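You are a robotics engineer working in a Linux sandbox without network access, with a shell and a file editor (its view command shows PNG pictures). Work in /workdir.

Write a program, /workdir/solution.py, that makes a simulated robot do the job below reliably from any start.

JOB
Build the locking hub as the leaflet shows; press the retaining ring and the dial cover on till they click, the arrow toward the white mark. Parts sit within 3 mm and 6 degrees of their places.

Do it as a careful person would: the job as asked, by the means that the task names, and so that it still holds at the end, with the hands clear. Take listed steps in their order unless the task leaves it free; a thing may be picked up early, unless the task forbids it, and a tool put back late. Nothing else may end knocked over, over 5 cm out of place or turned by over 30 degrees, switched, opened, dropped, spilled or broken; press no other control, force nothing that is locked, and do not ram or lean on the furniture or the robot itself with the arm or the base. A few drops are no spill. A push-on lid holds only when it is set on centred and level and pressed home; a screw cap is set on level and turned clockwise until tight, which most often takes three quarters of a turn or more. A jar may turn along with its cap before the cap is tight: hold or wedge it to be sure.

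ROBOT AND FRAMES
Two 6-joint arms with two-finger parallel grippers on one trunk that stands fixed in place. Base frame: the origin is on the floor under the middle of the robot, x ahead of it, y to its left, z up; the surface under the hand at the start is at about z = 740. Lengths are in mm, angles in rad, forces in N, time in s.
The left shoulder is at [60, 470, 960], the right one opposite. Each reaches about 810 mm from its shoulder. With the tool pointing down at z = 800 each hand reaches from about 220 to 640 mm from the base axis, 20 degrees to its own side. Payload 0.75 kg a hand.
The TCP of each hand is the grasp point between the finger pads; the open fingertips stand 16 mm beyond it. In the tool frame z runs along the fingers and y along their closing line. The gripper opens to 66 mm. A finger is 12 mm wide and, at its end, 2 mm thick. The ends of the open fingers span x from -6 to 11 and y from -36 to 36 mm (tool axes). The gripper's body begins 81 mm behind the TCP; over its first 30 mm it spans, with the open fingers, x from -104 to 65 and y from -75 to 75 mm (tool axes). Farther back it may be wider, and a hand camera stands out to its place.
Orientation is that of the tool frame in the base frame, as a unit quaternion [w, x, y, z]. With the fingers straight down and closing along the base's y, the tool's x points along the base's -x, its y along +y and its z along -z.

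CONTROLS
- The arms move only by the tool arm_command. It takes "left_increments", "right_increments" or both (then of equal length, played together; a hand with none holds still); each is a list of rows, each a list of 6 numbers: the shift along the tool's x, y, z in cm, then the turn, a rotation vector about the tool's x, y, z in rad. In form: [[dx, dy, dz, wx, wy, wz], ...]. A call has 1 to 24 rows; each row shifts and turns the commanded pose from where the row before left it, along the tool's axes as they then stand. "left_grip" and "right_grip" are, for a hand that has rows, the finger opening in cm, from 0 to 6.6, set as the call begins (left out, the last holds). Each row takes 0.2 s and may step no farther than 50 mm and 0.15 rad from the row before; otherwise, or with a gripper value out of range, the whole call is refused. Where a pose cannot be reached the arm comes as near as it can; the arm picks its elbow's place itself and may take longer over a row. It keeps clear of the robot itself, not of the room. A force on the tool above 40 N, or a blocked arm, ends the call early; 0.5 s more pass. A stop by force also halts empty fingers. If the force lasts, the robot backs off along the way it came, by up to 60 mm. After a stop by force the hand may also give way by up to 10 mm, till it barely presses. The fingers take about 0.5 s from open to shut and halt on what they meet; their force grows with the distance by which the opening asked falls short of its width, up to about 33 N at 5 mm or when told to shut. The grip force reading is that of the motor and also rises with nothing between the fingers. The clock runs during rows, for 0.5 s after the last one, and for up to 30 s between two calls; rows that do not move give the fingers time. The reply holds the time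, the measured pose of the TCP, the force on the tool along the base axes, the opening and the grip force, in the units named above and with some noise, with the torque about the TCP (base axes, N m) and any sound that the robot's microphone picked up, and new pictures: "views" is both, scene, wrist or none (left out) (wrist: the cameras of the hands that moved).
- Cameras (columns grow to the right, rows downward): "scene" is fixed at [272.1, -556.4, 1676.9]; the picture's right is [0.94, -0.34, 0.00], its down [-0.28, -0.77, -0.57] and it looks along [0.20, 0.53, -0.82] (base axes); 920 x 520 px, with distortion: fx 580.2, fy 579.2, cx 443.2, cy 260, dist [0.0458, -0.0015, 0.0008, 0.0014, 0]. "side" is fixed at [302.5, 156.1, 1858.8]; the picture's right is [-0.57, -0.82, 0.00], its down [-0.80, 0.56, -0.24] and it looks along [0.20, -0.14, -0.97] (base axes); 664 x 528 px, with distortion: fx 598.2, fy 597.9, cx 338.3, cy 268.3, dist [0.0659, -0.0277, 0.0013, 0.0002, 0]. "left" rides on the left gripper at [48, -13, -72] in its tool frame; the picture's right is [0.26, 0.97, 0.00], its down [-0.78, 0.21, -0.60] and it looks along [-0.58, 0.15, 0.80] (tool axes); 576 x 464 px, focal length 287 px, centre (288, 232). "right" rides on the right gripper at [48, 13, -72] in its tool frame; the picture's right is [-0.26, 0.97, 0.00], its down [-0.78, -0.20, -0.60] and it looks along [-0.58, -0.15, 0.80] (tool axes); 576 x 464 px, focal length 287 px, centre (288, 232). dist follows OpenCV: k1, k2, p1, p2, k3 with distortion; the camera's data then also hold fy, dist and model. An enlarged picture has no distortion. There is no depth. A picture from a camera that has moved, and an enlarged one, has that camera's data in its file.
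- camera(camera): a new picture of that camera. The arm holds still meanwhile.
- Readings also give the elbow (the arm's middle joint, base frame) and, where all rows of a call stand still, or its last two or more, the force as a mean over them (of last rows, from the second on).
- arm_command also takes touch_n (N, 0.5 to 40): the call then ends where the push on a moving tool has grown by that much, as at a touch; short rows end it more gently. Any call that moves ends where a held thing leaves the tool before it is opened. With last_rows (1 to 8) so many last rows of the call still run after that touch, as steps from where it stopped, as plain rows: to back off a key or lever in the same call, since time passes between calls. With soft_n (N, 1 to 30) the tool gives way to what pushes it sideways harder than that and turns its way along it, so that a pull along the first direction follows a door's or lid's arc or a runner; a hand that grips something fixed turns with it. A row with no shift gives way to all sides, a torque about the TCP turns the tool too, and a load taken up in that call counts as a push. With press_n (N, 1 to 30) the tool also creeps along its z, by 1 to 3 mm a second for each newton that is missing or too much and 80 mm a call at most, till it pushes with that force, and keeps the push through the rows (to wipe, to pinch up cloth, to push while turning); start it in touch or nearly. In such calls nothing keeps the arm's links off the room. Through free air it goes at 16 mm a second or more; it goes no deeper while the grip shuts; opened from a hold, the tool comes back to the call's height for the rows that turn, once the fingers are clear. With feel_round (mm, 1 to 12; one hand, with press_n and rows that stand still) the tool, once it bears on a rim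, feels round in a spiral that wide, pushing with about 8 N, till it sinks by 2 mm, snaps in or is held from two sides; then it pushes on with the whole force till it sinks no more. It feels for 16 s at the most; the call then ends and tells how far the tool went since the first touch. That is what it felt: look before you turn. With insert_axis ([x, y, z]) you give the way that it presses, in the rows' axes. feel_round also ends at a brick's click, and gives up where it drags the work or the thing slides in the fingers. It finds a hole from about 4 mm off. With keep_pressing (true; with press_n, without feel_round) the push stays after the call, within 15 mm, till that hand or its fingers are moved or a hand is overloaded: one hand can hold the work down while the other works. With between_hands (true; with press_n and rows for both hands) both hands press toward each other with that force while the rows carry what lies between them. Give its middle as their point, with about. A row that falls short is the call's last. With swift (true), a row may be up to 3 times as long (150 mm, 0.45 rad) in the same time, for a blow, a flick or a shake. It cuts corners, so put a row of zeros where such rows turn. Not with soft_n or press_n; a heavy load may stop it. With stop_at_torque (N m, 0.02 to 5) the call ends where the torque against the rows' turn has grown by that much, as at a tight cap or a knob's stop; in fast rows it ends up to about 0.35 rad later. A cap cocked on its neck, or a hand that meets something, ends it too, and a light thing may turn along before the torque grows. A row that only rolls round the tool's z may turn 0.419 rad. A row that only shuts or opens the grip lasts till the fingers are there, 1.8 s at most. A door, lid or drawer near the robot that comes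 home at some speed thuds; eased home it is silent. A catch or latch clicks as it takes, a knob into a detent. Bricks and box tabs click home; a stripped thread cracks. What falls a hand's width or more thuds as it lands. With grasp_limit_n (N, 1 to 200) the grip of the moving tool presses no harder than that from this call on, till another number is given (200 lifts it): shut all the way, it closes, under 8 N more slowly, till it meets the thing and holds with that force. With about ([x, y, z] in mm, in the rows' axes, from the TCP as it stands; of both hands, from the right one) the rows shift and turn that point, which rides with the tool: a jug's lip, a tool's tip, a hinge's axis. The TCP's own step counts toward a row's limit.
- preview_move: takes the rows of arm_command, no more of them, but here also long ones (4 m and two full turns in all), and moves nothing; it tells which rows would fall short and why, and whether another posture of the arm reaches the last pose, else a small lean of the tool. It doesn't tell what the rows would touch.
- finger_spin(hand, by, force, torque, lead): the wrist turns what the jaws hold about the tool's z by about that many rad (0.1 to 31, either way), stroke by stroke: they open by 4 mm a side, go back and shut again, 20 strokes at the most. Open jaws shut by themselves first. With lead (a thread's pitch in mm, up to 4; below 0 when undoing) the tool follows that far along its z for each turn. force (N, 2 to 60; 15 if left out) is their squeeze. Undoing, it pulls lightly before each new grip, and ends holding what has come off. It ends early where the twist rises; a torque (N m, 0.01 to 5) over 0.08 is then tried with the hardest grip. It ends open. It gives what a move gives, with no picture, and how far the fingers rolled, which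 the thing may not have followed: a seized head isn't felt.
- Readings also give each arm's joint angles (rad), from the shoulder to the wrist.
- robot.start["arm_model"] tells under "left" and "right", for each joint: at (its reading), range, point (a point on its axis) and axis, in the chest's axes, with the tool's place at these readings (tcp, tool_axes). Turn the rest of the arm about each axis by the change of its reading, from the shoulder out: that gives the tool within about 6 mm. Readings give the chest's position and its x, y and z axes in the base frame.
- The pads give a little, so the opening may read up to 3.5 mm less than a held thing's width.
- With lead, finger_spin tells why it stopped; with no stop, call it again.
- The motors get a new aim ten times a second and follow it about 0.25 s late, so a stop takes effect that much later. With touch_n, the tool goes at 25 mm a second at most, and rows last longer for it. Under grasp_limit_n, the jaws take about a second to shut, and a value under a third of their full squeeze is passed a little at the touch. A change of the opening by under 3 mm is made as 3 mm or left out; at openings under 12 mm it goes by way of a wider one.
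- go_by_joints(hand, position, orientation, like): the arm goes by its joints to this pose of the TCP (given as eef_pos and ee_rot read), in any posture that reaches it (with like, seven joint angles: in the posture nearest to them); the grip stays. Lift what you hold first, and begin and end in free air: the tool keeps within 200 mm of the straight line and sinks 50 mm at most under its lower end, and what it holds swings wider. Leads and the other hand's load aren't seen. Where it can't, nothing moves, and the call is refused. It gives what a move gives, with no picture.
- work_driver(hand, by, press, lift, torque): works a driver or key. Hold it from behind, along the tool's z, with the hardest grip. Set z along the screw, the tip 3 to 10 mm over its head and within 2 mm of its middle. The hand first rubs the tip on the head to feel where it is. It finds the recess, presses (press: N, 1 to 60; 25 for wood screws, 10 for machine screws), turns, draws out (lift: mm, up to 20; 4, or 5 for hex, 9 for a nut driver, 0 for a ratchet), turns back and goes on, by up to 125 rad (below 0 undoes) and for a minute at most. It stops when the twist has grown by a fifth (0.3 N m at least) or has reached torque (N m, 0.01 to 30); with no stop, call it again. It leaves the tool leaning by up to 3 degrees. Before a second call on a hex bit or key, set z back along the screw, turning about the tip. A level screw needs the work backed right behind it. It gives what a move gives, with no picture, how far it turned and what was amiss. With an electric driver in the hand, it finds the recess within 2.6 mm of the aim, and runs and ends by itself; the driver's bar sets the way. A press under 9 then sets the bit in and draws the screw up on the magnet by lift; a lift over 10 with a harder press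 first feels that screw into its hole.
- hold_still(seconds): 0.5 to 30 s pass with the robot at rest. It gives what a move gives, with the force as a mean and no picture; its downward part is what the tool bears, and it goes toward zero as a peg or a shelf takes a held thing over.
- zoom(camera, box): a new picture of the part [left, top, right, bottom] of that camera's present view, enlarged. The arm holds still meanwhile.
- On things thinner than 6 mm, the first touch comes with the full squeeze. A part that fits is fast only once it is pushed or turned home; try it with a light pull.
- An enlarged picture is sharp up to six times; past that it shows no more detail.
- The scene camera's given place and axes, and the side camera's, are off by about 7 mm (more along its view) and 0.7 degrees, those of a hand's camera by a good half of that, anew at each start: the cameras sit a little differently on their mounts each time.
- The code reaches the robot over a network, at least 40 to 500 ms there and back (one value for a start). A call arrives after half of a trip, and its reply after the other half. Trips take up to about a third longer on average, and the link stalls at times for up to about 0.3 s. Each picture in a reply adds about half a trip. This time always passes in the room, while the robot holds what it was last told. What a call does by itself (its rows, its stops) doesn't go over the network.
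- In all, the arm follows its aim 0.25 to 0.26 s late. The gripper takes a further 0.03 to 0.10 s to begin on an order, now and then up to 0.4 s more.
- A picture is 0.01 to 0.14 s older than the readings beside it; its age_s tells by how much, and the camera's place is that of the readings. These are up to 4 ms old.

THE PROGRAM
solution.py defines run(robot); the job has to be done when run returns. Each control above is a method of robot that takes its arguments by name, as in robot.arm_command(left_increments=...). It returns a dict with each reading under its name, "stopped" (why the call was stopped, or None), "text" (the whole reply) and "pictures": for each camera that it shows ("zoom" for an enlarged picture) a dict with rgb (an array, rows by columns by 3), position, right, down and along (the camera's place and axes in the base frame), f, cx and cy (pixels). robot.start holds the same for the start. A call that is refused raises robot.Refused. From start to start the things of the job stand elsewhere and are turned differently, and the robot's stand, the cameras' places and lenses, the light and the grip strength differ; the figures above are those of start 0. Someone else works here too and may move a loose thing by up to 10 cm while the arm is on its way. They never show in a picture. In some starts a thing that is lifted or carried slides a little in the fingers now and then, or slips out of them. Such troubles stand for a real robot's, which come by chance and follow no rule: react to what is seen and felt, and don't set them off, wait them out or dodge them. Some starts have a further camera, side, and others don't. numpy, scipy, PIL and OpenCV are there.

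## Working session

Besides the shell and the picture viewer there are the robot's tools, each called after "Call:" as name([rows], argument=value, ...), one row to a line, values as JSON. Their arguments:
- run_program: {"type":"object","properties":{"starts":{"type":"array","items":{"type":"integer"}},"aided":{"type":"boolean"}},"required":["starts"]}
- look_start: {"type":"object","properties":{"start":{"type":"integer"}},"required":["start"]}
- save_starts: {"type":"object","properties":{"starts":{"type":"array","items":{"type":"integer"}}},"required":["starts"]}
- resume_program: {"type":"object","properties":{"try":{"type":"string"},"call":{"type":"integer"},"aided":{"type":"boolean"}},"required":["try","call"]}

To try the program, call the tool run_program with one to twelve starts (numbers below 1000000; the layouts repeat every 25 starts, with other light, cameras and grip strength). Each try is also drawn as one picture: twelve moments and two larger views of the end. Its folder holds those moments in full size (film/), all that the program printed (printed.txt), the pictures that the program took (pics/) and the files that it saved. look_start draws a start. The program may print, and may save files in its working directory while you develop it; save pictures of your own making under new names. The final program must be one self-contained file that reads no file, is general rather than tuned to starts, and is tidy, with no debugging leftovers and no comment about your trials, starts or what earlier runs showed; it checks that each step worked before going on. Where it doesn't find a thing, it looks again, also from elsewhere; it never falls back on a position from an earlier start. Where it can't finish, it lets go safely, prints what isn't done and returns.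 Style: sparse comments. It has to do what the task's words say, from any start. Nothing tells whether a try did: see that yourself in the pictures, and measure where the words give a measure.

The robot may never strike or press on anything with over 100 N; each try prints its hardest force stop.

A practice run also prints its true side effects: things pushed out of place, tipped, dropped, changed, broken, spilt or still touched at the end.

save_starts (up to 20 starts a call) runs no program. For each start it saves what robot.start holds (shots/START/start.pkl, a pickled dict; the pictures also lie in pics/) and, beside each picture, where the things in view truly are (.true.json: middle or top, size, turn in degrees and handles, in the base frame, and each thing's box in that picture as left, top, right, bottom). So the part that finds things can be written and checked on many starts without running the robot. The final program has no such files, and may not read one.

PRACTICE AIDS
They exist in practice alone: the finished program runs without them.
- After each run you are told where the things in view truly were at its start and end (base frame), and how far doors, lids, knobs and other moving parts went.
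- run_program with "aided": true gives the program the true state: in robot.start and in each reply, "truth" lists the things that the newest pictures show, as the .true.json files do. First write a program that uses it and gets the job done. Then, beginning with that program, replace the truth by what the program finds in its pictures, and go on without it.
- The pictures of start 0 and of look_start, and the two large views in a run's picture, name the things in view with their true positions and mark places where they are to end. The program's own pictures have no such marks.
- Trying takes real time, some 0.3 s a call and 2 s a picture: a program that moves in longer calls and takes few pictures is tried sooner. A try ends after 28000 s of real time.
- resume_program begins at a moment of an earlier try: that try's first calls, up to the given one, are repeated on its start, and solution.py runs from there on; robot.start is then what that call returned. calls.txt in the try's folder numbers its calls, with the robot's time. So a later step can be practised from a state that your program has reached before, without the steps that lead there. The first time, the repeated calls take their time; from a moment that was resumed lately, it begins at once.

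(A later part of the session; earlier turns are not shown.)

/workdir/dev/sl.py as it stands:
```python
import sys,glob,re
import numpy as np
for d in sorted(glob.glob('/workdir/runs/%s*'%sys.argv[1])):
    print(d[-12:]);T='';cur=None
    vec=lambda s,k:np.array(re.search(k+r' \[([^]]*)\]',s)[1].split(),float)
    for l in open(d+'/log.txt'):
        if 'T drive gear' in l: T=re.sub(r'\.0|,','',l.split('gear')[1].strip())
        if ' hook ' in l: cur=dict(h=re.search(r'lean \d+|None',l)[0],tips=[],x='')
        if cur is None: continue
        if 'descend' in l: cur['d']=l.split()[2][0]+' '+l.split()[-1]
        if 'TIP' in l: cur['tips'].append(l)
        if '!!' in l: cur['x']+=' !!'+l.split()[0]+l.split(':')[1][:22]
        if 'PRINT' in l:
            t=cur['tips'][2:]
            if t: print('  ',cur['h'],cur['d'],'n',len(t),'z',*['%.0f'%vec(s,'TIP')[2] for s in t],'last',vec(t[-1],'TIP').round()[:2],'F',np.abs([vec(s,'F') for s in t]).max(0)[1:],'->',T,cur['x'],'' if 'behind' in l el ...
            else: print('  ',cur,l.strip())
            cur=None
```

Call:
run_program(starts=[114,664,689,714,739,764], aided=true)

```text
start 114: the program ran to its end; ended at 146 s after 106 calls; force stops 0; side effects: lh gear is still touched; picture: runs/082_start114/film.png
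truly, at the start (base frame, mm): thrust washer middle [444.0, 179.0, 762.0], turned -92.0 degrees; drive gear middle [680.0, -102.0, 758.0], turned 169.0 degrees; return spring middle [536.0, 187.0, 757.0], turned 99.0 degrees; dial spring middle [689.0, -288.0, 746.0], turned -147.0 degrees; clutch ring middle [513.0, -378.0, 746.0], turned 142.0 degrees; cam cup middle [256.0, -245.0, 753.0], turned -22.0 degrees; retaining ring middle [441.0, 89.0, 762.0], turned -92.0 degrees; dial cover middle [699.0, -522.0, 766.0], turned 170.0 degrees; parts board middle [498.0, 132.0, 750.0], turned -92.0 degrees
truly, at the end (base frame, mm): thrust washer middle [444.0, 179.0, 762.0], turned -92.0 degrees; drive gear middle [693.0, -217.0, 778.0], turned 167.0 degrees; return spring middle [536.0, 187.0, 757.0], turned 99.0 degrees; dial spring middle [689.0, -288.0, 746.0], turned -147.0 degrees; clutch ring middle [513.0, -378.0, 746.0], turned 142.0 degrees; cam cup middle [256.0, -245.0, 753.0], turned -22.0 degrees; retaining ring middle [441.0, 89.0, 762.0], turned -92.0 degrees; dial cover middle [699.0, -522.0, 766.0], turned 170.0 degrees; leaflet middle [834.0, -114.0, 873.0], turned -91.0 degrees; parts board middle [498.0, 132.0, 750.0], turned -92.0 degrees
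again the drive gear is not where it was
again the drive gear lay behind the hub
GOT IT 2

start 664: the program ran to its end; ended at 152 s after 97 calls; force stops 0; side effects: lh gear is still touched; picture: runs/082_start664/film.png
truly, at the start (base frame, mm): thrust washer middle [444.0, 179.0, 762.0], turned -92.0 degrees; drive gear middle [680.0, -102.0, 758.0], turned 169.0 degrees; return spring middle [536.0, 187.0, 757.0], turned 99.0 degrees; dial spring middle [689.0, -288.0, 746.0], turned -147.0 degrees; clutch ring middle [513.0, -378.0, 746.0], turned 142.0 degrees; cam cup middle [256.0, -245.0, 753.0], turned -22.0 degrees; retaining ring middle [441.0, 89.0, 762.0], turned -92.0 degrees; dial cover middle [699.0, -522.0, 766.0], turned 170.0 degrees; parts board middle [498.0, 132.0, 750.0], turned -92.0 degrees
truly, at the end (base frame, mm): thrust washer middle [444.0, 179.0, 762.0], turned -92.0 degrees; drive gear middle [690.0, -218.0, 774.0], turned 174.0 degrees; return spring middle [536.0, 187.0, 757.0], turned 99.0 degrees; dial spring middle [689.0, -288.0, 746.0], turned -147.0 degrees; clutch ring middle [513.0, -378.0, 746.0], turned 142.0 degrees; cam cup middle [256.0, -245.0, 753.0], turned -22.0 degrees; retaining ring middle [441.0, 89.0, 762.0], turned -92.0 degrees; dial cover middle [699.0, -522.0, 766.0], turned 170.0 degrees; leaflet middle [834.0, -114.0, 873.0], turned -91.0 degrees; parts board middle [498.0, 132.0, 750.0], turned -92.0 degrees
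again the drive gear lay behind the hub
again the drive gear lay behind the hub
GOT IT 2

start 689: the program ran to its end; ended at 167 s after 107 calls; force stops 0; side effects: lh gear is still touched; picture: runs/082_start689/film.png
truly, at the start (base frame, mm): thrust washer middle [444.0, 179.0, 762.0], turned -92.0 degrees; drive gear middle [680.0, -102.0, 758.0], turned 169.0 degrees; return spring middle [536.0, 187.0, 757.0], turned 99.0 degrees; dial spring middle [689.0, -288.0, 746.0], turned -147.0 degrees; clutch ring middle [513.0, -378.0, 746.0], turned 142.0 degrees; cam cup middle [256.0, -245.0, 753.0], turned -22.0 degrees; retaining ring middle [441.0, 89.0, 762.0], turned -92.0 degrees; dial cover middle [699.0, -522.0, 766.0], turned 170.0 degrees; parts board middle [498.0, 132.0, 750.0], turned -92.0 degrees
truly, at the end (base frame, mm): thrust washer middle [444.0, 179.0, 762.0], turned -92.0 degrees; drive gear middle [691.0, -219.0, 774.0], turned 180.0 degrees; return spring middle [536.0, 187.0, 757.0], turned 99.0 degrees; dial spring middle [689.0, -288.0, 746.0], turned -147.0 degrees; clutch ring middle [513.0, -378.0, 746.0], turned 142.0 degrees; cam cup middle [256.0, -245.0, 753.0], turned -22.0 degrees; retaining ring middle [441.0, 89.0, 762.0], turned -92.0 degrees; dial cover middle [699.0, -522.0, 766.0], turned 170.0 degrees; leaflet middle [834.0, -114.0, 873.0], turned -91.0 degrees; parts board middle [498.0, 132.0, 750.0], turned -92.0 degrees
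again the drive gear is not where it was
again the drive gear lay behind the hub
GOT IT 2

start 714: the program ran to its end; ended at 127 s after 75 calls; force stops 0; side effects: none; picture: runs/082_start714/film.png
truly, at the start (base frame, mm): thrust washer middle [445.0, 179.0, 762.0], turned -92.0 degrees; drive gear middle [680.0, -102.0, 758.0], turned 169.0 degrees; return spring middle [536.0, 187.0, 757.0], turned 99.0 degrees; dial spring middle [688.0, -288.0, 746.0], turned -147.0 degrees; clutch ring middle [512.0, -378.0, 746.0], turned 142.0 degrees; cam cup middle [255.0, -245.0, 753.0], turned -22.0 degrees; retaining ring middle [441.0, 89.0, 762.0], turned -92.0 degrees; dial cover middle [698.0, -522.0, 766.0], turned 170.0 degrees; parts board middle [498.0, 132.0, 750.0], turned -92.0 degrees
truly, at the end (base frame, mm): thrust washer middle [445.0, 179.0, 762.0], turned -92.0 degrees; drive gear middle [699.0, -96.0, 753.0], turned 165.0 degrees; return spring middle [536.0, 187.0, 757.0], turned 99.0 degrees; dial spring middle [688.0, -288.0, 746.0], turned -147.0 degrees; clutch ring middle [512.0, -378.0, 746.0], turned 142.0 degrees; cam cup middle [255.0, -245.0, 753.0], turned -22.0 degrees; retaining ring middle [441.0, 89.0, 762.0], turned -92.0 degrees; dial cover middle [698.0, -522.0, 766.0], turned 170.0 degrees; parts board middle [498.0, 132.0, 750.0], turned -92.0 degrees
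again the drive gear lay behind the hub
again the drive gear is not where it was
Stopped: the drive gear is out of reach. Not fitted: thrust washer, drive gear, retaining ring, return spring, clutch ring, cam cup, dial spring, dial cover

start 739: the program ran to its end; ended at 195 s after 131 calls; force stops 0; side effects: lh gear is still touched; picture: runs/082_start739/film.png
truly, at the start (base frame, mm): thrust washer middle [444.0, 179.0, 762.0], turned -92.0 degrees; drive gear middle [680.0, -102.0, 758.0], turned 169.0 degrees; return spring middle [536.0, 187.0, 757.0], turned 99.0 degrees; dial spring middle [689.0, -288.0, 746.0], turned -147.0 degrees; clutch ring middle [513.0, -378.0, 746.0], turned 142.0 degrees; cam cup middle [256.0, -245.0, 753.0], turned -22.0 degrees; retaining ring middle [441.0, 89.0, 762.0], turned -92.0 degrees; dial cover middle [699.0, -522.0, 766.0], turned 170.0 degrees; parts board middle [498.0, 132.0, 750.0], turned -92.0 degrees
truly, at the end (base frame, mm): thrust washer middle [444.0, 179.0, 762.0], turned -92.0 degrees; drive gear middle [693.0, -214.0, 777.0], turned 164.0 degrees; return spring middle [536.0, 187.0, 757.0], turned 99.0 degrees; dial spring middle [689.0, -288.0, 746.0], turned -147.0 degrees; clutch ring middle [513.0, -378.0, 746.0], turned 142.0 degrees; cam cup middle [256.0, -245.0, 753.0], turned -22.0 degrees; retaining ring middle [441.0, 89.0, 762.0], turned -92.0 degrees; dial cover middle [699.0, -522.0, 766.0], turned 170.0 degrees; leaflet middle [834.0, -114.0, 873.0], turned -91.0 degrees; parts board middle [498.0, 132.0, 750.0], turned -92.0 degrees
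again the drive gear lay behind the hub
again the drive gear is not where it was
again the drive gear lay behind the hub
GOT IT 3

start 764: the program ran to its end; ended at 236 s after 161 calls; force stops 0; side effects: lh gear is still touched; picture: runs/082_start764/film.png
truly, at the start (base frame, mm): thrust washer middle [445.0, 179.0, 762.0], turned -92.0 degrees; drive gear middle [680.0, -102.0, 758.0], turned 169.0 degrees; return spring middle [536.0, 187.0, 757.0], turned 99.0 degrees; dial spring middle [688.0, -288.0, 746.0], turned -147.0 degrees; clutch ring middle [512.0, -378.0, 746.0], turned 142.0 degrees; cam cup middle [255.0, -245.0, 753.0], turned -22.0 degrees; retaining ring middle [441.0, 89.0, 762.0], turned -92.0 degrees; dial cover middle [698.0, -522.0, 766.0], turned 170.0 degrees; parts board middle [498.0, 132.0, 750.0], turned -92.0 degrees
truly, at the end (base frame, mm): thrust washer middle [445.0, 179.0, 762.0], turned -92.0 degrees; drive gear middle [694.0, -218.0, 779.0], turned -177.0 degrees; return spring middle [536.0, 187.0, 757.0], turned 99.0 degrees; dial spring middle [688.0, -288.0, 746.0], turned -147.0 degrees; clutch ring middle [512.0, -378.0, 746.0], turned 142.0 degrees; cam cup middle [255.0, -245.0, 753.0], turned -22.0 degrees; retaining ring middle [441.0, 89.0, 762.0], turned -92.0 degrees; dial cover middle [698.0, -522.0, 766.0], turned 170.0 degrees; leaflet middle [834.0, -114.0, 873.0], turned -91.0 degrees; parts board middle [498.0, 132.0, 750.0], turned -92.0 degrees
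again the drive gear is not where it was
again the drive gear is not where it was
again the drive gear is not where it was
again the drive gear lay behind the hub
GOT IT 4
```

```bash
cd /workdir/dev; python3 sl.py 082 | cut -c1-200
```

```text
082_start114
   lean 41 F 2.0,0.4,2(F6) n 2 z 0 1 last [  3. -16.] F [8. 4.] -> [687 -114 760] 169 17  34 PRINT again the drive gear is not where it was
   lean 48 F 2.0,-0.8,4(F8) n 10 z 2 1 1 1 0 0 -0 -1 -0 -0 last [  2. -15.] F [6. 7.] -> [694 -217 753] 167 0  
082_start664
   lean 41 T 0.1,0.2,1 n 3 z -0 1 2 last [  7. -27.] F [6. 1.] -> [683 -110 758] 176 12  
   lean 44 T 1.6,-0.3,1(F7) n 10 z -3 1 1 -1 -1 -1 -1 -0 -1 -1 last [  4. -15.] F [7. 6.] -> [693 -216 753] 174 0  
082_start689
   lean 41 F 1.0,0.1,2(F6) n 2 z 0 -3 last [ -6. -10.] F [7. 7.] -> [692 -118 753] 170 0  37 PRINT again the drive gear is not where it was
   lean 47 F -0.0,0.4,3(F8) n 10 z 0 0 0 -0 -0 0 -0 -0 0 -0 last [  3. -14.] F [6. 7.] -> [693 -217 753] 180 0  
082_start714
   lean 41 F 2.5,0.3,2(F6) n 2 z -2 1 last [  3. -19.] F [7. 4.] -> [685 -104 757] 165 11  
   lean 42 T 2.0,0.7,1(F5) n 3 z -1 -2 -5 last [  4. -14.] F [6. 3.] -> [698 -98 755] 166 5  60 PRINT again the drive gear is not where it was
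   {'h': 'None', 'tips': [], 'x': ''} 72 PRINT Stopped: the drive gear is out of reach. Not fitted: thrust washer, drive gear, retaining ring, return spring, clutch ring, cam cup, dial spring, dial co
082_start739
   lean 41 F 1.5,0.2,1(F6) n 3 z -1 -1 -3 last [  0. -12.] F [5. 6.] -> [685 -120 757] 177 11  
   lean 46 F 0.8,0.3,2(F6) n 2 z -1 -6 last [  4. -11.] F [4. 6.] -> [691 -138 766] -174 41  59 PRINT again the drive gear is not where it was
   lean 52 F 1.7,0.8,3(F8) n 10 z -1 -1 -1 -1 -1 -1 -1 -1 -1 -1 last [  2. -15.] F [6. 8.] -> [696 -214 753] 164 0  
082_start764
   {'h': 'lean 41', 'tips': ['   TIP [-12.44   2.    39.82] q [ 0.54 -0.24  0.37  0.06  0.73  0.8 ] aim [ 0.55 -0.23  0.36  0.06  0.73  0.8 ] F [-14.  -8.   1.] lag [-2.  2. -6.]\n', '   TIP [-7.85 -5
   lean 41 T 1.0,-0.3,1 n 1 z -1 last [ -0. -13.] F [2. 2.] -> [686 -114 758] 170 12  58 PRINT again the drive gear is not where it was
   lean 47 T 1.0,0.3,1(F5) n 2 z 0 -4 last [  5. -15.] F [1. 4.] -> [689 -117 757] 168 10  89 PRINT again the drive gear is not where it was
   lean 49 T 0.2,-0.6,-2 n 10 z -1 -1 -1 -1 -1 -1 -1 -1 -1 -1 last [ -0. -13.] F [7. 9.] -> [696 -217 753] -177 0  
```

```bash
cd /workdir/dev && cat mk.sh && cat cfg.json && wc -l src/*.py && cat src/p5.py
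```

```text
#!/bin/sh
cd /workdir/dev; cat src/p*.py "$@" > ../solution.py
{"exec":"gear.py"}
   67 src/p0.py
  128 src/p1.py
  374 src/p2.py
  153 src/p3.py
  242 src/p4.py
  515 src/p5.py
 1479 total


FIELDS = [(x, y) for x in (370, 630) for y in (-440, -100, 240)]
RETRIES = [(0, 0, 0), (0, 0, 0), (0.8, 0, 1.5), (-0.8, 0, -1.5), (0, 0.8, -1.5), (0, -0.8, 1.5)]
EASIEST_FIRST = (COVER, RETURN_SPRING, WASHER, RING, DIAL_SPRING, CUP, CLUTCH, GEAR)
SWINGS = (0, 0.5, -0.5)


class Scout(Planner):
    """Finds the hub and the parts."""

    def __init__(self, robot):
        super().__init__({side: Hand(robot, side) for side in ('left', 'right')}, make_parts())
        self.robot, self.right = robot, self.hands['right']
        self.done = []
        self.camera_errors = {}

    def park(self, hand, aside=-0.1):
        home = hand.facing(hand.shoulder + (230, aside * hand.shoulder[1], 30), 0)
        if norm(hand.offset(home)) > 40:
            self.travel(hand, home)

    def use(self, hand):
        for other in self.hands.values():
            if other is not hand:
                self.park(other)

    def peer(self, hand, at, distance, swing=0.0):
        """Brings the open hand to where its camera looks down on a point."""
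        lean = np.interp(norm(at[:2] - hand.shoulder[:2]), (400, 750), (-5 * DEG, 25 * DEG))
        self.use(hand)
        self.travel(hand, hand.facing(at, lean, swing) @ pose((12, 0, -distance)))
        if hand.width < 65:
            hand.grip(66)

    def fixed_views(self):
        """Views of the table from the fixed cameras, each with the middle of the field that it covers."""
        cameras = [name for name in ('side', 'scene') if name in self.robot.start['pictures']]
        for aside in (-0.1, 0.35):
            for hand in self.hands.values():
                self.park(hand, aside)
            for name in cameras:
                whole = self.robot.start['pictures'][name]
                error, table, views = pose(self.camera_errors.get(name, (0, 0, 0))), table_colour(whole), []
                for x, y in FIELDS:
                    corners = [(x + u, y + v, TABLE + z) for u in (-170, 170) for v in (-210, 210) for z in (0, 50)]
                    picture = self.robot.zoom(camera=name, box=View(whole).box(corners))['pictures']['zoom']
                    views.append((View(picture, error, table), (x, y)))
                yield name, views

    def sweep(self, near=None):
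        """Views of the table from the hands' cameras, row by row or outward from a place."""
        fields = [(x, y) for y in range(-520, 400, 150) for x in (360, 510, 660)]
        for x, y in fields if near is None else sorted(fields, key=lambda field: norm(near[:2, 3] - field)):
            hand = self.hands['left' if y > 0 else 'right']
            self.peer(hand, np.array([x - 60, y, TABLE]), 190)
            yield None, [(hand.look(), (x, y))]

    def genuine(self, view, shape, place):
        """Whether a find is the thing itself, and neither its picture on the leaflet nor something like it."""
        if shape is CUP:
            face = view.colours(place, np.vstack([circle(radius, 0)[:, :3] for radius in (17, 22, 27)])).sum(1)
            if len(face) < 20 or np.percentile(face, 12) < 0.45 * np.percentile(face, 70):
                return False
        if shape is HUB or abs(apply(inv(self.hub), place[:3, 3])[:2]).max() < 125:
            return True
        if place[2, 3] < TABLE + shape.height - 20 or view.bare_share(shape, place) < 0.28:
            return False
        if shape in (RING, DIAL_SPRING):
            ring, spring = (view.locate(like, place, 6, (8, 8, 8, 0.12))[0] for like in (RING, DIAL_SPRING))
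            return (ring > spring - 0.07) == (shape is RING)
        return True

    def spot(self, shape, height, views, taken=(), doubted=()):
        """The place of a shape in some views, if it shows there."""
        leads = [(fit, view, guess) for view, field in views
                 for fit, guess in view.scan(shape, np.r_[field, height], (150, 190))
                 if all(norm(guess[:2, 3] - place[:2, 3]) > radius for place, radius in taken)]
        best = 0.4 if shape.period else 0.53, None
        for _, view, guess in sorted(leads, key=lambda lead: -lead[0] / (1 + (lead[2][0, 3] > 720)))[:20]:
            score, place = view.locate(shape, guess, 10, (5, 5, 3, 0.12))
            score -= 0.12 * sum(norm((place - other)[:2, 3]) < 20 for other in doubted)
            if score > best[0] and view.has_colour(shape, place) and self.genuine(view, shape, place):
                best = score, view.at_height(place, height)
            if best[0] > (0.55 if shape.period else 0.68):
                break
        return best[1]

    def rummage(self, part, view, field):
        """The place of a fallen part in a view, at any slant and on whatever it has come to lie."""
        shape, best = part.shape, (0.52 if part.shape is COVER else 0.64, None)
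        supports = np.vstack([self.posts(part), (*field, 2000, TABLE)])
        for guess in slants(pose((*field, TABLE + shape.height)), 0.45):
            for height in range(5, 100 if norm(self.hub[:2, 3] - field) < 220 else 30, 20):
                score, place = view.locate(shape, raised(guess, height), 125, (10, 10, 10, 0.2))
                score -= 0.12 * sum(norm((place - other)[:2, 3]) < 20 for other in part.doubted)
                if score > best[0] and clearance(shape.hull(place), supports) < 15:
                    if view.has_colour(shape, place) and self.genuine(view, shape, place):
                        best = score, place
        return best[1]

    def survey(self, outlooks, wanted):
        """Looks for all that has no known place, until the wanted parts are found."""
        for camera, views in outlooks:
            if self.hub is None or camera and camera not in self.camera_errors:
                self.anchor(camera, views)
            if self.hub is None:
                continue
            for part in sorted(self.parts, key=lambda part: EASIEST_FIRST.index(part.shape)):
                if part.place is None:
                    taken = [(self.hub, 75)] + [(other.place, other.shape.radius) for other in self.others(part)]
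                    height = TABLE + part.shape.height + (12 if part.shape.height < 6 else 3)
                    part.place = self.spot(part.shape, height, views, taken, part.doubted)
            if camera:
                self.map_board(views)
            if all(part.place is not None for part in wanted):
                return

    def find(self, part):
        self.survey(self.fixed_views(), [part])
        if part.place is None and part.let_go is None:
            self.survey(self.sweep(), [part])
        if part.place is None:
            for _, views in self.sweep(part.let_go):
                part.place = self.rummage(part, *views[0])
                if part.place is not None:
                    return
            raise Failed(f'the {part.name} was not found')

    def anchor(self, camera, views):
        """Finds the hub, and by it the error of a fixed camera."""
        seen = self.spot(HUB, TABLE + 87, views)
        if seen is not None and self.hub is None:
            self.measure_hub(seen)
        if seen is not None and self.hub is not None and camera:
            self.camera_errors[camera] = (*(self.hub - seen)[:2, 3], 0)
            for view, _ in views:
                view.camera = pose(self.camera_errors[camera]) @ view.camera

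    def map_board(self, views):
        posts = {tuple(post) for post in self.board}
        for view, field in views:
            image, known = view.plan(np.r_[field, TABLE + 10], (150, 180), 15)
            cells = np.argwhere(known & view.is_board(image))
            posts |= {(*(field + 15 * (cell - (10, 12))), 11, TABLE + 10) for cell in cells}
        self.board = np.array(sorted(posts)).reshape(-1, 4)

    def measure_hub(self, guess):
        """Finds the hub and its white mark from close by. The hub's x axis points at the mark."""
        hand = self.right
        for swing in SWINGS:
            self.peer(hand, guess[:3, 3] - (12, 0, 0), 110, swing)
            view = hand.look()
            score, place = view.locate(HUB, level(guess), 60, (15, 15, 15, 0.1), heights=(0, 8, -8))
            if score > 0.55:
                guess = hand.level_by(place, view)
                marked = max((guess @ spin(turn) for turn in sixths(0)), key=lambda m: whiteness(view, m))
                if whiteness(view, marked) > 25:
                    self.hub, self.hub_sag = marked, hand.sag
                    return

    def stack(self):
        return [(part.shape, part.place) for part in self.done]

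    def see_hub(self, view, hidden_by=(), least=0.45):
        """Measures the hub anew if enough of it is in sight."""
        shape = COVERED_HUB if any(other is COVER for other, _ in hidden_by) else STUDDED_HUB
        score, place = view.locate(shape, self.hub, 12, (5, 5, 5, 0.03), [*hidden_by, *self.stack()], turn=0.05)
        if score > least:
            self.hub = self.right.level_by(place, view)
            self.hub_sag = self.right.sag
        return score > least

    def seated(self, part):
        return self.hub @ pose((0, 0, part.seat), (0, 0, part.turns[0]))

    def see(self, hand, part, reach, turn=None):
        """Measures a part where it lies."""
        if not hand.overlooks(part.place):
            return
        view = hand.look(part.shape.hull(part.place, reach))
        afresh, wide = turn is None, reach > 20
        x, y, z = apply(inv(part.place), view.eye)
        tilt_shows = afresh or np.hypot(x, y) > 0.4 * z
        spread = (12, 12, 12, 0.12 * tilt_shows) if wide else (4, 4, 4, 0.04 * tilt_shows)
        score, place = 0.0, part.place
        for guess in [part.place] + [raised(part.place, 20), *slants(level(part.place), 0.2)] * afresh:
            if score < (0.6 if part.shape.period else 0.8):
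                found = view.locate(part.shape, guess, reach, spread, turn=turn, heights=(0, 8, -8) if wide else (0,))
                score, place = found if found[0] > score else (score, place)
        likely = not afresh or ((score > 0.72 or view.has_colour(part.shape, place))
                                and self.genuine(view, part.shape, place))
        crowded = any(norm((other.place - place)[:3, 3]) < 25 for other in self.others(part))
        if score < (0.64 if crowded and afresh else 0.5) or not likely:
            part.doubted += [part.place] * afresh
            part.place = None
            raise Again(f'the {part.name} is not where it was')
        if part.shape is COVER and afresh:
            place = view.locate(DIAL, place, 2, (0.3, 0.3, 0.3, 0.002))[1]
        place = hand.level_by(place, view) if tilt(place) < (7 if wide else 3) * DEG else place
        if part.shape in (WASHER, RING) and afresh:
            score, rails = view.locate(RAILS, raised(place, -part.shape.height), 3, (1, 1, 0.5, 0.005),
                                       [(part.shape, place)])
            part.ways = ACROSS_RAILS if score > 0.15 and rails[2, 3] > TABLE + 7 else ANY_WAY
            place = place @ spin(heading(inv(place) @ rails))
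        part.place = place

    def see_neighbours(self, hand, part):
        for other in self.others(part):
            gap = norm((other.place - part.place)[:2, 3]) - other.shape.radius - part.shape.radius
            if other not in self.done and gap < 45:
                view = hand.look(other.shape.hull(other.place, 20))
                score, place = view.locate(other.shape, other.place, 20, (8, 8, 8, 0.1), [(part.shape, part.place)])
                other.place = place if score > 0.55 else other.place

    def see_held(self, hand, view):
        part, grip = hand.held
        others = [(HUB, self.hub)] + self.stack()
        score, place = view.locate(part.shape, hand.at @ grip, 4, (2, 2, 2, 0.05), others, turn=0.06)
        if score < 0.6:
            for angle in (0, -0.2, 0.2, -0.4, 0.4):
                pivoted = hand.at @ pose((0, 0, 12), (0, angle, 0)) @ pose((0, 0, -12)) @ grip
                rival, there = view.locate(part.shape, pivoted, 10, (4, 4, 4, 0.1), others, turn=0.3)
                if rival - 0.12 > score:
                    score, place = rival - 0.12, there
        if score < 0.4:
            raise Again(f'the {part.name} has slipped')
        hand.held = part, inv(hand.at) @ place

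    def see_seat(self, part):
        """Where a part lies in the hub, relative to its seat; None if it isn't seen there."""
        hand, part.place = self.right, None
        for swing in SWINGS:
            self.peer(hand, self.hub[:3, 3], 70 + max(0, part.seat), swing)
            view = hand.look((STUDDED_HUB if part.shape is COVER else HUB).hull(self.hub, 15))
            if not self.see_hub(view, [(part.shape, self.seated(part))]):
                continue
            others, best = [(HUB, self.hub)] + self.stack(), 0.55
            for height in np.arange(0, part.entry - part.seat + 6, 5):
                guess = raised(self.seated(part), height)
                score, place = view.locate(part.shape, guess, 8, (3, 3, 3, 0.08), others, turn=0.1)
                if score > best and self.genuine(view, part.shape, place):
                    best, part.place = score, place
                if best > 0.7:
                    break
            if part.place is not None:
                return inv(self.seated(part)) @ part.place


class Job(Scout):
    def approach(self, part):
        """Looks at a part and brings a hand over it; gives the plan for it."""
        hand = self.plan(part)[0]
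        self.peer(hand, part.place[:3, 3], 100)
        self.see(hand, part, 50)
        self.see_neighbours(hand, part)
        for _ in range(3):
            hand, grasp, spot = self.plan(part)
            if grasp is None:
                self.slide_out(part)
                raise Again(f'the {part.name} lay behind the hub')
            self.use(hand)
            if part.shape is COVER and spot is None:
                # The cover will hide the hub, so that is measured first in the same posture.
                self.travel(hand, raised(self.hub, part.entry + 10) @ grasp)
                self.see_hub(hand.look(STUDDED_HUB.hull(self.hub)))
            expected = strain(hand, part.place @ grasp)
            back = np.interp(grasp[2, 0], (-0.8, -0.5), (45, 0))
            self.travel(hand, raised(part.place @ grasp, part.depth + 34 - back / 3) @ pose((0, 0, -back)))
            hand.grip(part.opening(grasp))
            self.see(hand, part, 45, 0.2)
            if strain(hand, part.place @ grasp) < expected + 8:
                break
        return hand, grasp, spot

    def slide_out(self, part):
        """Hooks a part that lies behind the hub and slides it toward where it can be gripped."""
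        hand, (hook, shifts) = self.right, self.hook(part)
        if hook is None:
            raise Failed(f'the {part.name} is out of reach')
        self.use(hand)
        self.travel(hand, raised(part.place @ hook, 40))
        hand.grip(66)
        self.see(hand, part, 45, 0.2)
        hand.move(raised(part.place @ hook, 20))
        hand.descend(raised(part.place @ hook, 10))
        self.see(hand, part, 7, 0.05)
        hand.descend(raised(part.place @ hook, -2))
        start, lead = hand.tool, np.clip(hand.aim - hand.q, -0.008, 0.008)
        for stretch in np.array_split(shifts, len(shifts) // 2):
            tip = apply(hand.at, FINGERTIP)
            hand.send([hand.inverse(hand.trailing(start, shift)) + lead for shift in stretch])
            if hand.reply['stopped'] or hand.q[0] - hand.aim[0] > 0.025:
                break
            part.place = pose(apply(hand.at, FINGERTIP) - tip) @ part.place
            self.see(hand, part, 21, 0.5)
            slipped = norm(apply(inv(part.place) @ hand.at, FINGERTIP)[:2]) > part.shape.tubes[0, 2] + 6
            if slipped or tilt(part.place) > 20 * DEG:
                break
        hand.rise(40)

    def pick(self, hand, part, grasp):
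        def goal(height):
            return raised(part.place @ grasp, height)

        for _ in range(3):
            hand.move(goal(part.depth + 15))
            if hand.descend(goal(part.depth + 7)):
                self.see(hand, part, 7, 0.05)
                hand.descend(goal(0), part.depth, 0.6 if part.span(grasp) > 60 else 1.0)
                self.see(hand, part, 4, 0.05)
            too_high = -hand.offset(goal(0))[2]
            if too_high > -3.3:
                break
        part.missed.append(hand.at[:3, 1])
        if too_high < (6 if part.shape.height < 6 else 4):
            hand.held = part, inv(hand.at) @ part.place
            hand.grip(0)
            if hand.width > 1 and abs(hand.width + 1.5 - part.span(grasp)) < 3.5:
                part.missed.pop()
                hand.rise(30)
                if hand.overlooks(hand.at @ hand.held[1]):
                    self.see_held(hand, hand.look(part.shape.hull(hand.at @ hand.held[1], 8)))
                return
            hand.release(part.opening(grasp))
        raise Again(f'the {part.name} was not gripped well')

    def put_down(self, hand, spot):
        part, grip = hand.held
        self.travel(hand, raised(spot, 40) @ inv(grip), raised(spot, 15) @ inv(grip))
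        hand.descend(raised(spot, -20) @ inv(grip), firm=5)
        height = (hand.at @ grip - spot)[2, 3]
        if height > (12 if hand.overlooks(hand.at @ grip) else 22):
            self.board = np.vstack([self.board, (*spot[:2, 3], part.shape.radius, TABLE + height)])
            raise Again(f'there is no room for the {part.name}')
        hand.release(part.opening(inv(grip)))
        hand.rise(35)
        part.place, part.missed = level(part.place), []
        part.ways = ANY_WAY if part.ways is ACROSS_RAILS else part.ways

    def set_aside(self, hand):
        part, grip = hand.held
        posts = self.posts(part)
        spots = [pose((x, y, TABLE + part.shape.height), (0, 0, turn))
                 for x, y in self.free_spots(part, posts) for turn in ANY_WAY]
        self.put_down(hand, min(spots, key=lambda spot: self.cost(hand, spot @ inv(grip), 66, posts)))

    def fetch(self, part):
        """Ends with the part in the right hand, held so that it can go in."""
        for _ in range(4):
            hand, grasp, spot = self.approach(part)
            self.pick(hand, part, grasp)
            if spot is None:
                return
            self.put_down(hand, spot)
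        raise Again(f'the {part.name} was not brought to the hub')

    def watch(self):
        """Measures the hub and the held part in one picture; gives the part's pose in the hub's frame."""
        hand = self.right
        part, grip = hand.held
        covering = part.shape is COVER
        hub = circle(100, -40) if covering else circle(55, 0)
        view = hand.look(np.vstack([apply(self.hub, hub[:, :3]), part.shape.hull(hand.at @ grip, 5)]))
        self.see_held(hand, view)
        self.see_hub(view, [(part.shape, hand.at @ hand.held[1])], 0.68 if covering else 0.45)
        return inv(self.hub) @ hand.at @ hand.held[1]

    def insert(self, part):
        hand = self.right
        turn = self.best_turn(part, inv(hand.held[1]))[1]
        hand.sag = self.hub_sag
        shift = np.eye(4)

        def goal(height):
            return self.hub @ pose((0, 0, height), (0, 0, turn)) @ shift @ inv(hand.held[1])

        self.travel(hand, goal(part.entry + 34))
        for x, y, twist in RETRIES:
            shift = pose((x, y, 0), (0, 0, twist * DEG))
            self.watch()
            if strain(hand, goal(part.entry)) > 40:
                break
            for _ in range(4 if part.shape is COVER else 2):
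                hand.move(goal(part.entry + 16))
                hand.descend(goal(part.entry + 7))
                self.watch()
                if norm(rotvec(inv(hand.at) @ goal(0))) < 2 * DEG:
                    break
            hand.descend(goal(part.release), part.entry - part.release, firm=7.5)
            now = self.watch()
            if now[2, 3] < part.release + 3 and tilt(now) < 8 * DEG:
                if part.shape is COVER:
                    self.press()
                hand.release(hand.width + 6)
                return hand.rise(35)
            hand.rise(part.entry + 30 - now[2, 3])
        raise Again(f'the {part.name} does not go in')

    def push(self, part):
        """Presses a part down with the fingertips."""
        hand = self.right
        hand.grip(part.push)
        over = raised(self.hub, part.handle)
        grasp = min((part.grasp(way, lean) for way in ANY_WAY for lean in LEANS[LEANS >= 0]),
                    key=lambda g: strain(hand, raised(over, part.seat) @ g))
        tips = apply(grasp, [(x, 0, 16) for x in (-1.45, 8.1)])
        grasp = pose(-tips[tips[:, 2].argmin()]) @ grasp
        self.travel(hand, raised(over, max(0, (part.place - self.hub)[2, 3]) + 22) @ grasp)
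        if part.shape is not COVER:
            self.see_hub(hand.look(HUB.hull(self.hub, 15)), [(part.shape, part.place)])
        hand.descend(raised(self.hub, part.handle + part.seat - 4) @ grasp, 10, firm=8)
        if part.clicks:
            self.press()
        hand.rise(35)

    def press(self):
        hand = self.right
        for force in (10, 15, 20, 24, 28, 31, 34, 35):
            if hand.reply['stopped']:
                return
            if hand.clicked:
                break
            hand.press(force)
        hand.press(8)

    def is_home(self, part):
        """Checks a part that is in the hub, and pushes it down if it sits too high."""
        if part.shape is RING and part.place is not None and not self.right.clicked:
            self.push(part)
        for pushes in range(3):
            off = self.see_seat(part)
            if off is None or norm(off[:2, 3]) > 5:
                return False
            last = pushes == 2 or part.push is None
            level_with_seat = abs(off[2, 3]) < (3 if last else 2) and tilt(off) < (6 if last else 3) * DEG
            if level_with_seat and (self.right.clicked or not part.clicks):
                if part.shape is COVER and abs(heading(off)) > 6 * DEG:
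                    raise Failed('the arrow does not point at the white mark')
                part.place = self.seated(part)
                return True
            if last:
                return False
            self.push(part)

    def recover(self):
        for hand in self.hands.values():
            if hand.tool[2, 3] < TABLE + 170:
                hand.rise(40)
            if hand.held:
                self.set_aside(hand)

    def fit(self, part):
        self.right.clicked = False
        for attempt in range(10):
            try:
                if attempt:
                    self.recover()
                if part.place is None and part.let_go is not None and norm((part.let_go - self.hub)[:2, 3]) < 80:
                    if self.is_home(part):
                        return
                if part.place is None:
                    self.find(part)
                self.fetch(part)
                self.insert(part)
                if self.is_home(part):
                    return
                print(f'Trying again: the {part.name} is not home.')
            except Again as trouble:
                print(f'Trying again: {trouble}.')
        raise Failed(f'the {part.name} could not be fitted')

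    def build(self):
        self.survey(self.fixed_views(), self.parts)
        if self.hub is None:
            self.survey(self.sweep(), self.parts)
        if self.hub is None:
            raise Failed('the hub and its white mark were not found')
        for part in self.parts[len(self.done):]:
            self.fit(part)
            self.done.append(part)

    def withdraw(self):
        """Sets down what is held and takes the hands away."""
        for _ in range(3):
            try:
                self.recover()
                for hand in self.hands.values():
                    self.park(hand)
                return
            except (Again, self.robot.Refused) as trouble:
                print(f'While withdrawing: {trouble}.')


def whiteness(view, hub):
    """How much the white mark stands out on the hub's rim and side where this pose has it."""
    stripes = [[(r, 0, 0) for r in range(42, 48)]]
    if apply(inv(hub), view.eye)[0] > 60:
        stripes.append([(50, 0, -z) for z in range(3, 22, 2)])
    total = 0
    for stripe in stripes:
        colours = [view.colours(hub @ spin(angle), stripe) for angle in (0, 0.17, -0.17)]
        if min(map(len, colours)) > 2:
            middle, left, right = (np.median(c.min(1)) for c in colours)
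            total += middle - max(left, right)
    return total


def run(robot):
    job = Job(robot)
    try:
        job.build()
    except (Failed, Again, robot.Refused) as trouble:
        print(f'Stopped: {trouble}. Not fitted:', ', '.join(part.name for part in job.parts[len(job.done):]))
    job.withdraw()
```

```bash
cd /workdir/dev && cat src/p4.py
```

```text
LEANS = np.array([-44, -37, -29, -20, -10, 0, 8, 14, 19, 24, 29, 34, 39]) * DEG
FAR_LEANS = np.r_[LEANS, np.array([43, 47, 51, 55, 59, 63, 67]) * DEG]
ANY_WAY = np.arange(0, 360, 15) * DEG
ACROSS_RAILS = np.array([-10, 0, 10, 170, 180, 190]) * DEG
STAND = 175.0


class Part:
    """A part, how it is gripped, and the heights of its top face over the hub's rim as it goes in."""

    def __init__(self, name, shape, width, depth, entry, release, seat, ways=ANY_WAY, turns=ANY_WAY, handle=0.0,
                 length=None, push=None, clicks=False):
        self.name, self.shape = name, shape
        self.width, self.length, self.depth, self.handle = width, length, depth, handle
        self.entry, self.release, self.seat, self.push, self.clicks = entry, release, seat, push, clicks
        self.ways, self.turns = ways, turns
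        self.place, self.let_go, self.missed, self.doubted = None, None, [], []
        inner, outer = shape.tubes[0, 2:4]
        self.wall = outer - inner + 30 / max(inner, 1)
        # A grasp is centred or straddles the wall; the clutch ring is too wide for the first kind.
        self.offsets = [] if width is None else [0]
        if inner > 0:
            self.offsets += [-(inner + outer) / 2, (inner + outer) / 2]

    def straddles(self, grasp):
        return abs(grasp[:3, 3] @ grasp[:3, 1]) > 9

    def span(self, grasp):
        if self.straddles(grasp):
            return self.wall
        return self.length if self.length and abs(grasp[0, 1]) > 0.7 else self.width

    def opening(self, grasp):
        return min(66, self.span(grasp) + (14 if self.straddles(grasp) else 18))

    def grasp(self, way, lean, offset=0.0):
        """The hand's pose in the part's frame."""
        hand = pose(turn=(0, np.pi - lean, 0))
        face = apply(hand, [(x, 0, 16 - t) for t in np.arange(0, 20, 0.25)
                            for x in np.linspace(-1.45 - 0.326 * t, 8.1 + 0.2 * t, 20)])
        lowest, depth = face[:, 2].min(), min(self.depth, 6) if offset else self.depth
        middle = face[face[:, 2] < lowest + depth, 0].mean()
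        return spin(way) @ pose((-middle, offset, self.handle - depth - lowest)) @ hand


def sixths(phase):
    return (np.arange(0, 360, 60) + phase) * DEG


def make_parts():
    return [
        Part('thrust washer', WASHER, 54, 4.0, entry=7.5, release=-3, seat=-30),
        Part('drive gear', GEAR, 51, 11, entry=29.5, release=5, seat=-3, ways=ANY_WAY[1::2], turns=sixths(30), push=36),
        Part('retaining ring', RING, 40, 4.4, entry=8.5, release=4.7, seat=2, push=31, clicks=True),
        Part('return spring', RETURN_SPRING, 63, 6.5, entry=14, release=3, seat=-20.5),
        Part('clutch ring', CLUTCH, None, 6, entry=12, release=8.5, seat=-6.5, ways=sixths(0), turns=sixths(30),
             push=58),
        Part('cam cup', CUP, 24, 8, entry=16, release=10, seat=9, handle=10),
        Part('dial spring', DIAL_SPRING, 30, 7, entry=31, release=22, seat=20.3, push=26),
        Part('dial cover', COVER, 13, 10.5, entry=43, release=29.5, seat=27.3, ways=ANY_WAY[::6], turns=(0,), handle=18,
             length=54, push=0, clicks=True),
    ]


def clearance(points, posts):
    """The least distance from points to upright posts (x, y, radius, top)."""
    low, high = points.min(0) - 25, points.max(0) + 25
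    outside = norm(posts[:, :2] - np.clip(posts[:, :2], low[:2], high[:2]), axis=1)
    near = posts[(posts[:, 3] > low[2]) & (outside < posts[:, 2])]
    beside = np.hypot(points[:, :1] - near[:, 0], points[:, 1:2] - near[:, 1]) - near[:, 2]
    above = points[:, 2:] - near[:, 3]
    return np.where(np.minimum(beside, above) > 0, np.hypot(beside, above), np.maximum(beside, above)).min(initial=99)


def strain(hand, goal, sag=None):
    """A cost for the arm's posture at a pose and a little above it."""
    goal = hand.aimed(goal) if sag is None else hand.turned(goal, sag.T)
    _, shoulder, _, forearm, pitch, roll = hand.inverse(goal)
    bend = hand.inverse(raised(goal, 20))[2]
    if shoulder > -0.165 or bend < 0.25 or not 0.1 < pitch < 2.1 or abs(forearm) > 2.3 or abs(roll) > 2.75:
        return 100
    lean = np.pi - tilt(goal)
    grazing = np.clip(lean - 0.5, 0, 0.25) * (goal[2, 0] < 0)
    near_limits = np.maximum([(shoulder + 0.27) / 0.025, (0.75 - bend) / 0.16, (0.45 - pitch) / 0.12], 0)
    return (np.r_[near_limits, grazing / 0.1, forearm, roll / 1.5, lean / 0.45] ** 2).sum()


class Planner:
    """Chooses grasps and paths among the things on the table."""

    def __init__(self, hands, parts):
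        self.hands, self.parts = hands, parts
        self.hub, self.hub_sag = None, np.eye(4)
        self.board = np.zeros((0, 4))

    def others(self, part):
        return [other for other in self.parts if other is not part and other.place is not None]

    def posts(self, without=None):
        """What stands on the table, as upright posts."""
        if self.hub is None:
            return np.array([(500, 0, 900, TABLE + 110)])
        x, y, z = self.hub[:3, 3]
        inside = without is not None and without.place is not None and norm((without.place - self.hub)[:2, 3]) < 40
        posts = [(x, y, 13 if inside else 50, z + 4), (x, y, 97, z - 55)]
        posts += [(x + u, y + v, 6, z) for u, v in around(44, 24)]
        posts += [(*apply(self.hub, (u, v, 0))[:2], 7, z - 23) for u, v in STUDS]
        posts += [(*apply(self.hub, (u, v, 0))[:2], 22, z - 76) for u in (-86, -60, 60, 86) for v in (-86, -60, 60, 86)]
        for part in self.others(without):
            posts += [(*apply(part.place, (u, v, 0))[:2], r, part.place[2, 3] + top + r * np.sin(tilt(part.place)))
                      for u, v, _, r, _, top in part.shape.tubes]
        return np.vstack([posts, self.board])

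    def cost(self, hand, goal, width, posts):
        cost = strain(hand, goal)
        if cost < 100:
            points = apply(goal, gripper_points(width))
            room = clearance(points, posts)
            cost += (max(0, 9 - room) / 2.5) ** 2 + 25 * (room < 0)
            cost += (max(0, TABLE + 12 - points[:len(BODY), 2].min()) / 3) ** 2
            cost += (max(0, STAND - points[:, 0].min()) / 8) ** 2
        return cost

    def picks(self, hand, part, place, posts, leans, offsets):
        """The grasps of a part that a hand can take, with their costs."""
        found = []
        for base in (part.grasp(0, lean, offset) for lean in leans for offset in offsets):
            for way in part.ways:
                grasp = spin(way) @ base
                closing = (place @ grasp)[:3, 1]
                cost = self.cost(hand, place @ grasp, part.opening(grasp), posts) + (closing[2] / 0.15) ** 2
                spare = part.straddles(grasp) and part.width is not None
                cost += 18 * spare + 2 * (part.span(grasp) == part.length)
                if place is part.place:
                    cost += sum(4 * (abs(closing @ missed) > 0.95) + 8 * (not spare) for missed in part.missed)
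                if cost < 100:
                    found.append((cost, grasp))
        return sorted(found, key=lambda pick: pick[0])

    def best_turn(self, part, grasp):
        """The cost and the turn of the easiest way to set a grasped part in."""
        over = raised(self.hub, part.entry)
        return min((strain(self.hands['right'], over @ spin(turn) @ grasp, self.hub_sag), turn) for turn in part.turns)

    def direct(self, part, place, posts):
        """The cost and the grasp of the best way to take a part from a place straight into the hub."""
        best = 200.0, None
        for cost, grasp in self.picks(self.hands['right'], part, place, posts, LEANS, part.offsets[:1]):
            if cost < best[0]:
                best = min(best, (cost + self.best_turn(part, grasp)[0], grasp), key=lambda way: way[0])
        return best

    def free_spots(self, part, posts):
        """Places on the table with room for a part: some that suit both hands, and some that suit the right one."""
        spots = []
        for x in range(300, 640, 20):
            for y in range(-480, 200, 20):
                room = (np.hypot(posts[:, 0] - x, posts[:, 1] - y) - posts[:, 2]).min() - part.shape.radius
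                left, right = (norm(hand.shoulder[:2] - (x, y)) for hand in self.hands.values())
                if room > 15:
                    cost = max(0, 60 - room) / 10 + abs(right - 530) / 25 + max(0, 380 - x) / 50
                    spots.append((cost, max(0, left - 560) / 25, x, y))
        chosen = []
        for key in (lambda spot: spot[0] + spot[1], lambda spot: spot[0]):
            count = len(chosen) + 5
            for spot in sorted(spots, key=key):
                if len(chosen) < count and all(norm(np.subtract(spot[2:], other)) > 45 for other in chosen):
                    chosen.append(spot[2:])
        return chosen

    def plan(self, part):
        """The hand and grasp to take a part with, and a place to set it down at first if it can't go in from there."""
        posts = self.posts(part)
        cost, grasp = self.direct(part, part.place, posts)
        best = cost, self.hands['right'], grasp, None
        if cost < 9:
            return best[1:]
        if cost >= 100:
            best = 300, self.hands['left' if part.place[1, 3] > 0 else 'right'], None, None
        picks = [(cost, hand, grasp) for hand in self.hands.values()
                 for cost, grasp in self.picks(hand, part, part.place, posts, FAR_LEANS, part.offsets)[:8]]
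        period = np.diff(part.turns)[0] if len(part.turns) > 1 else 2 * np.pi
        for x, y in self.free_spots(part, posts):
            for turn in np.arange(0, period - 0.01, 15 * DEG):
                spot = pose((x, y, TABLE + part.shape.height), (0, 0, turn))
                onward = 3 + norm((spot - part.place)[:2, 3]) / 150 + self.direct(part, spot, posts)[0]
                for cost, hand, grasp in picks:
                    for again in part.turns:
                        if onward + cost < best[0]:
                            put = self.cost(hand, spot @ spin(again) @ grasp, part.opening(grasp), posts)
                            if max(onward, put) < 100 and onward + cost + put < best[0]:
                                best = onward + cost + put, hand, grasp, spot @ spin(again)
        return best[1:]

    def hook(self, part):
        """For a part behind the hub: the right hand's pose with a fingertip in its hole, and shifts that have room."""
        hand, hole, best = self.hands['right'], part.shape.tubes[0, 2], (-9, None, None)
        beside = self.hub[0, 3] + 118 + part.shape.radius, self.hub[1, 3] - 80, TABLE + part.shape.height
        x, y, z = beside - part.place[:3, 3]
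        if hole == 0 or y > -25:
            return best[1:]
        shifts = np.vstack([np.linspace((0, 0, 0), (x, -25, z), 6), np.linspace((x, -25, z), (x, y, z), 16)[1:]])
        points, posts = underside(), self.posts(part)
        for swing in np.arange(0, 41, 4) * DEG:
            near = spin(heading(inv(part.place) @ hand.bearing(part.place)) + swing)
            edge = apply(part.place @ near, (4 - hole, 0, -2))
            for roll in np.arange(30, 81, 5) * DEG:
                starts = (hand.facing(edge, k * DEG, swing) @ spin(roll) @ pose(-FINGERTIP) for k in range(34, 60))
                start = next((m for m in starts if strain(hand, raised(m, -4)) < 100), None)
                if start is None:
                    continue
                room = 12
                for count, shift in enumerate(shifts, 1):
                    # The stretched arm falls short of an outward shift.
                    room = min(room, clearance(apply(hand.trailing(start, shift * (0.65, 1, 1)), points), posts))
                    if room < -2.5:
                        break
                    if count > 4 and room + count / 4 > best[0]:
                        best = room + count / 4, inv(part.place) @ start, shifts[1:count]
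        return best[1:]

    def travel(self, hand, *goals):
        """Takes a hand over everything to the first goal and straight on through the others."""
        points = gripper_points(round(hand.width))
        part, grip = hand.held or (None, None)
        if part:
            points = np.vstack([points, part.shape.hull(grip)])
        posts = np.vstack([self.posts(part), (*hand.shoulder[:2], 2000, TABLE)])
        goals = [hand.within_reach(hand.aimed(goal)) for goal in goals]
        for height in np.arange(min(hand.tool[2, 3], goals[0][2, 3]), 1060, 15):
            start, end = (hand.within_reach(raised(m, max(0, height - m[2, 3])), 15) for m in (hand.tool, goals[0]))
            a, b = hand.inverse(start), hand.inverse(end)
            count = int(max(abs(b - a)[:3].max() / 0.06, abs(b - a).sum() / 0.14)) + 1
            across = [a + (b - a) * i / count for i in range(count + 1)]
            if min(clearance(apply(hand.forward(q)[0], points), posts) for q in across) > 18:
                break
        path = hand.straight(hand.tool, start) + across[1:]
        hand.follow(path + [q for m, n in zip([end] + goals, goals) for q in hand.straight(m, n, 20)])
        if hand.reply['stopped']:
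            raise Again('the arm was stopped on its way')
```

```bash
cd /workdir/dev && echo '{}' > cfg.json && ./mk.sh && cd .. && md5sum solution.py && grep -nE "truth|open\(|json|pickle|imwrite|imread|\.save|import " solution.py; python3 -m py_compile solution.py && echo ok; python3 -m pyflakes solution.py 2>&1 | head; awk 'length>120' solution.py | wc -l; M=$(md5sum solution.py | cut -c1-8); cp solution.py dev/final_$M.py; rm -rf dev/src_bak_e; cp -r dev/src dev/src_bak_e; ls dev/final_*
```

```text
5093f03dc1913cf9e4f5cf7206cd42a5  solution.py
2:from functools import lru_cache
4:import cv2
5:import numpy as np
6:from numpy.linalg import inv, norm
7:from scipy.spatial.transform import Rotation
ok
python3.13: No module named pyflakes
0
dev/final_5093f03d.py
dev/final_80845a05.py
```

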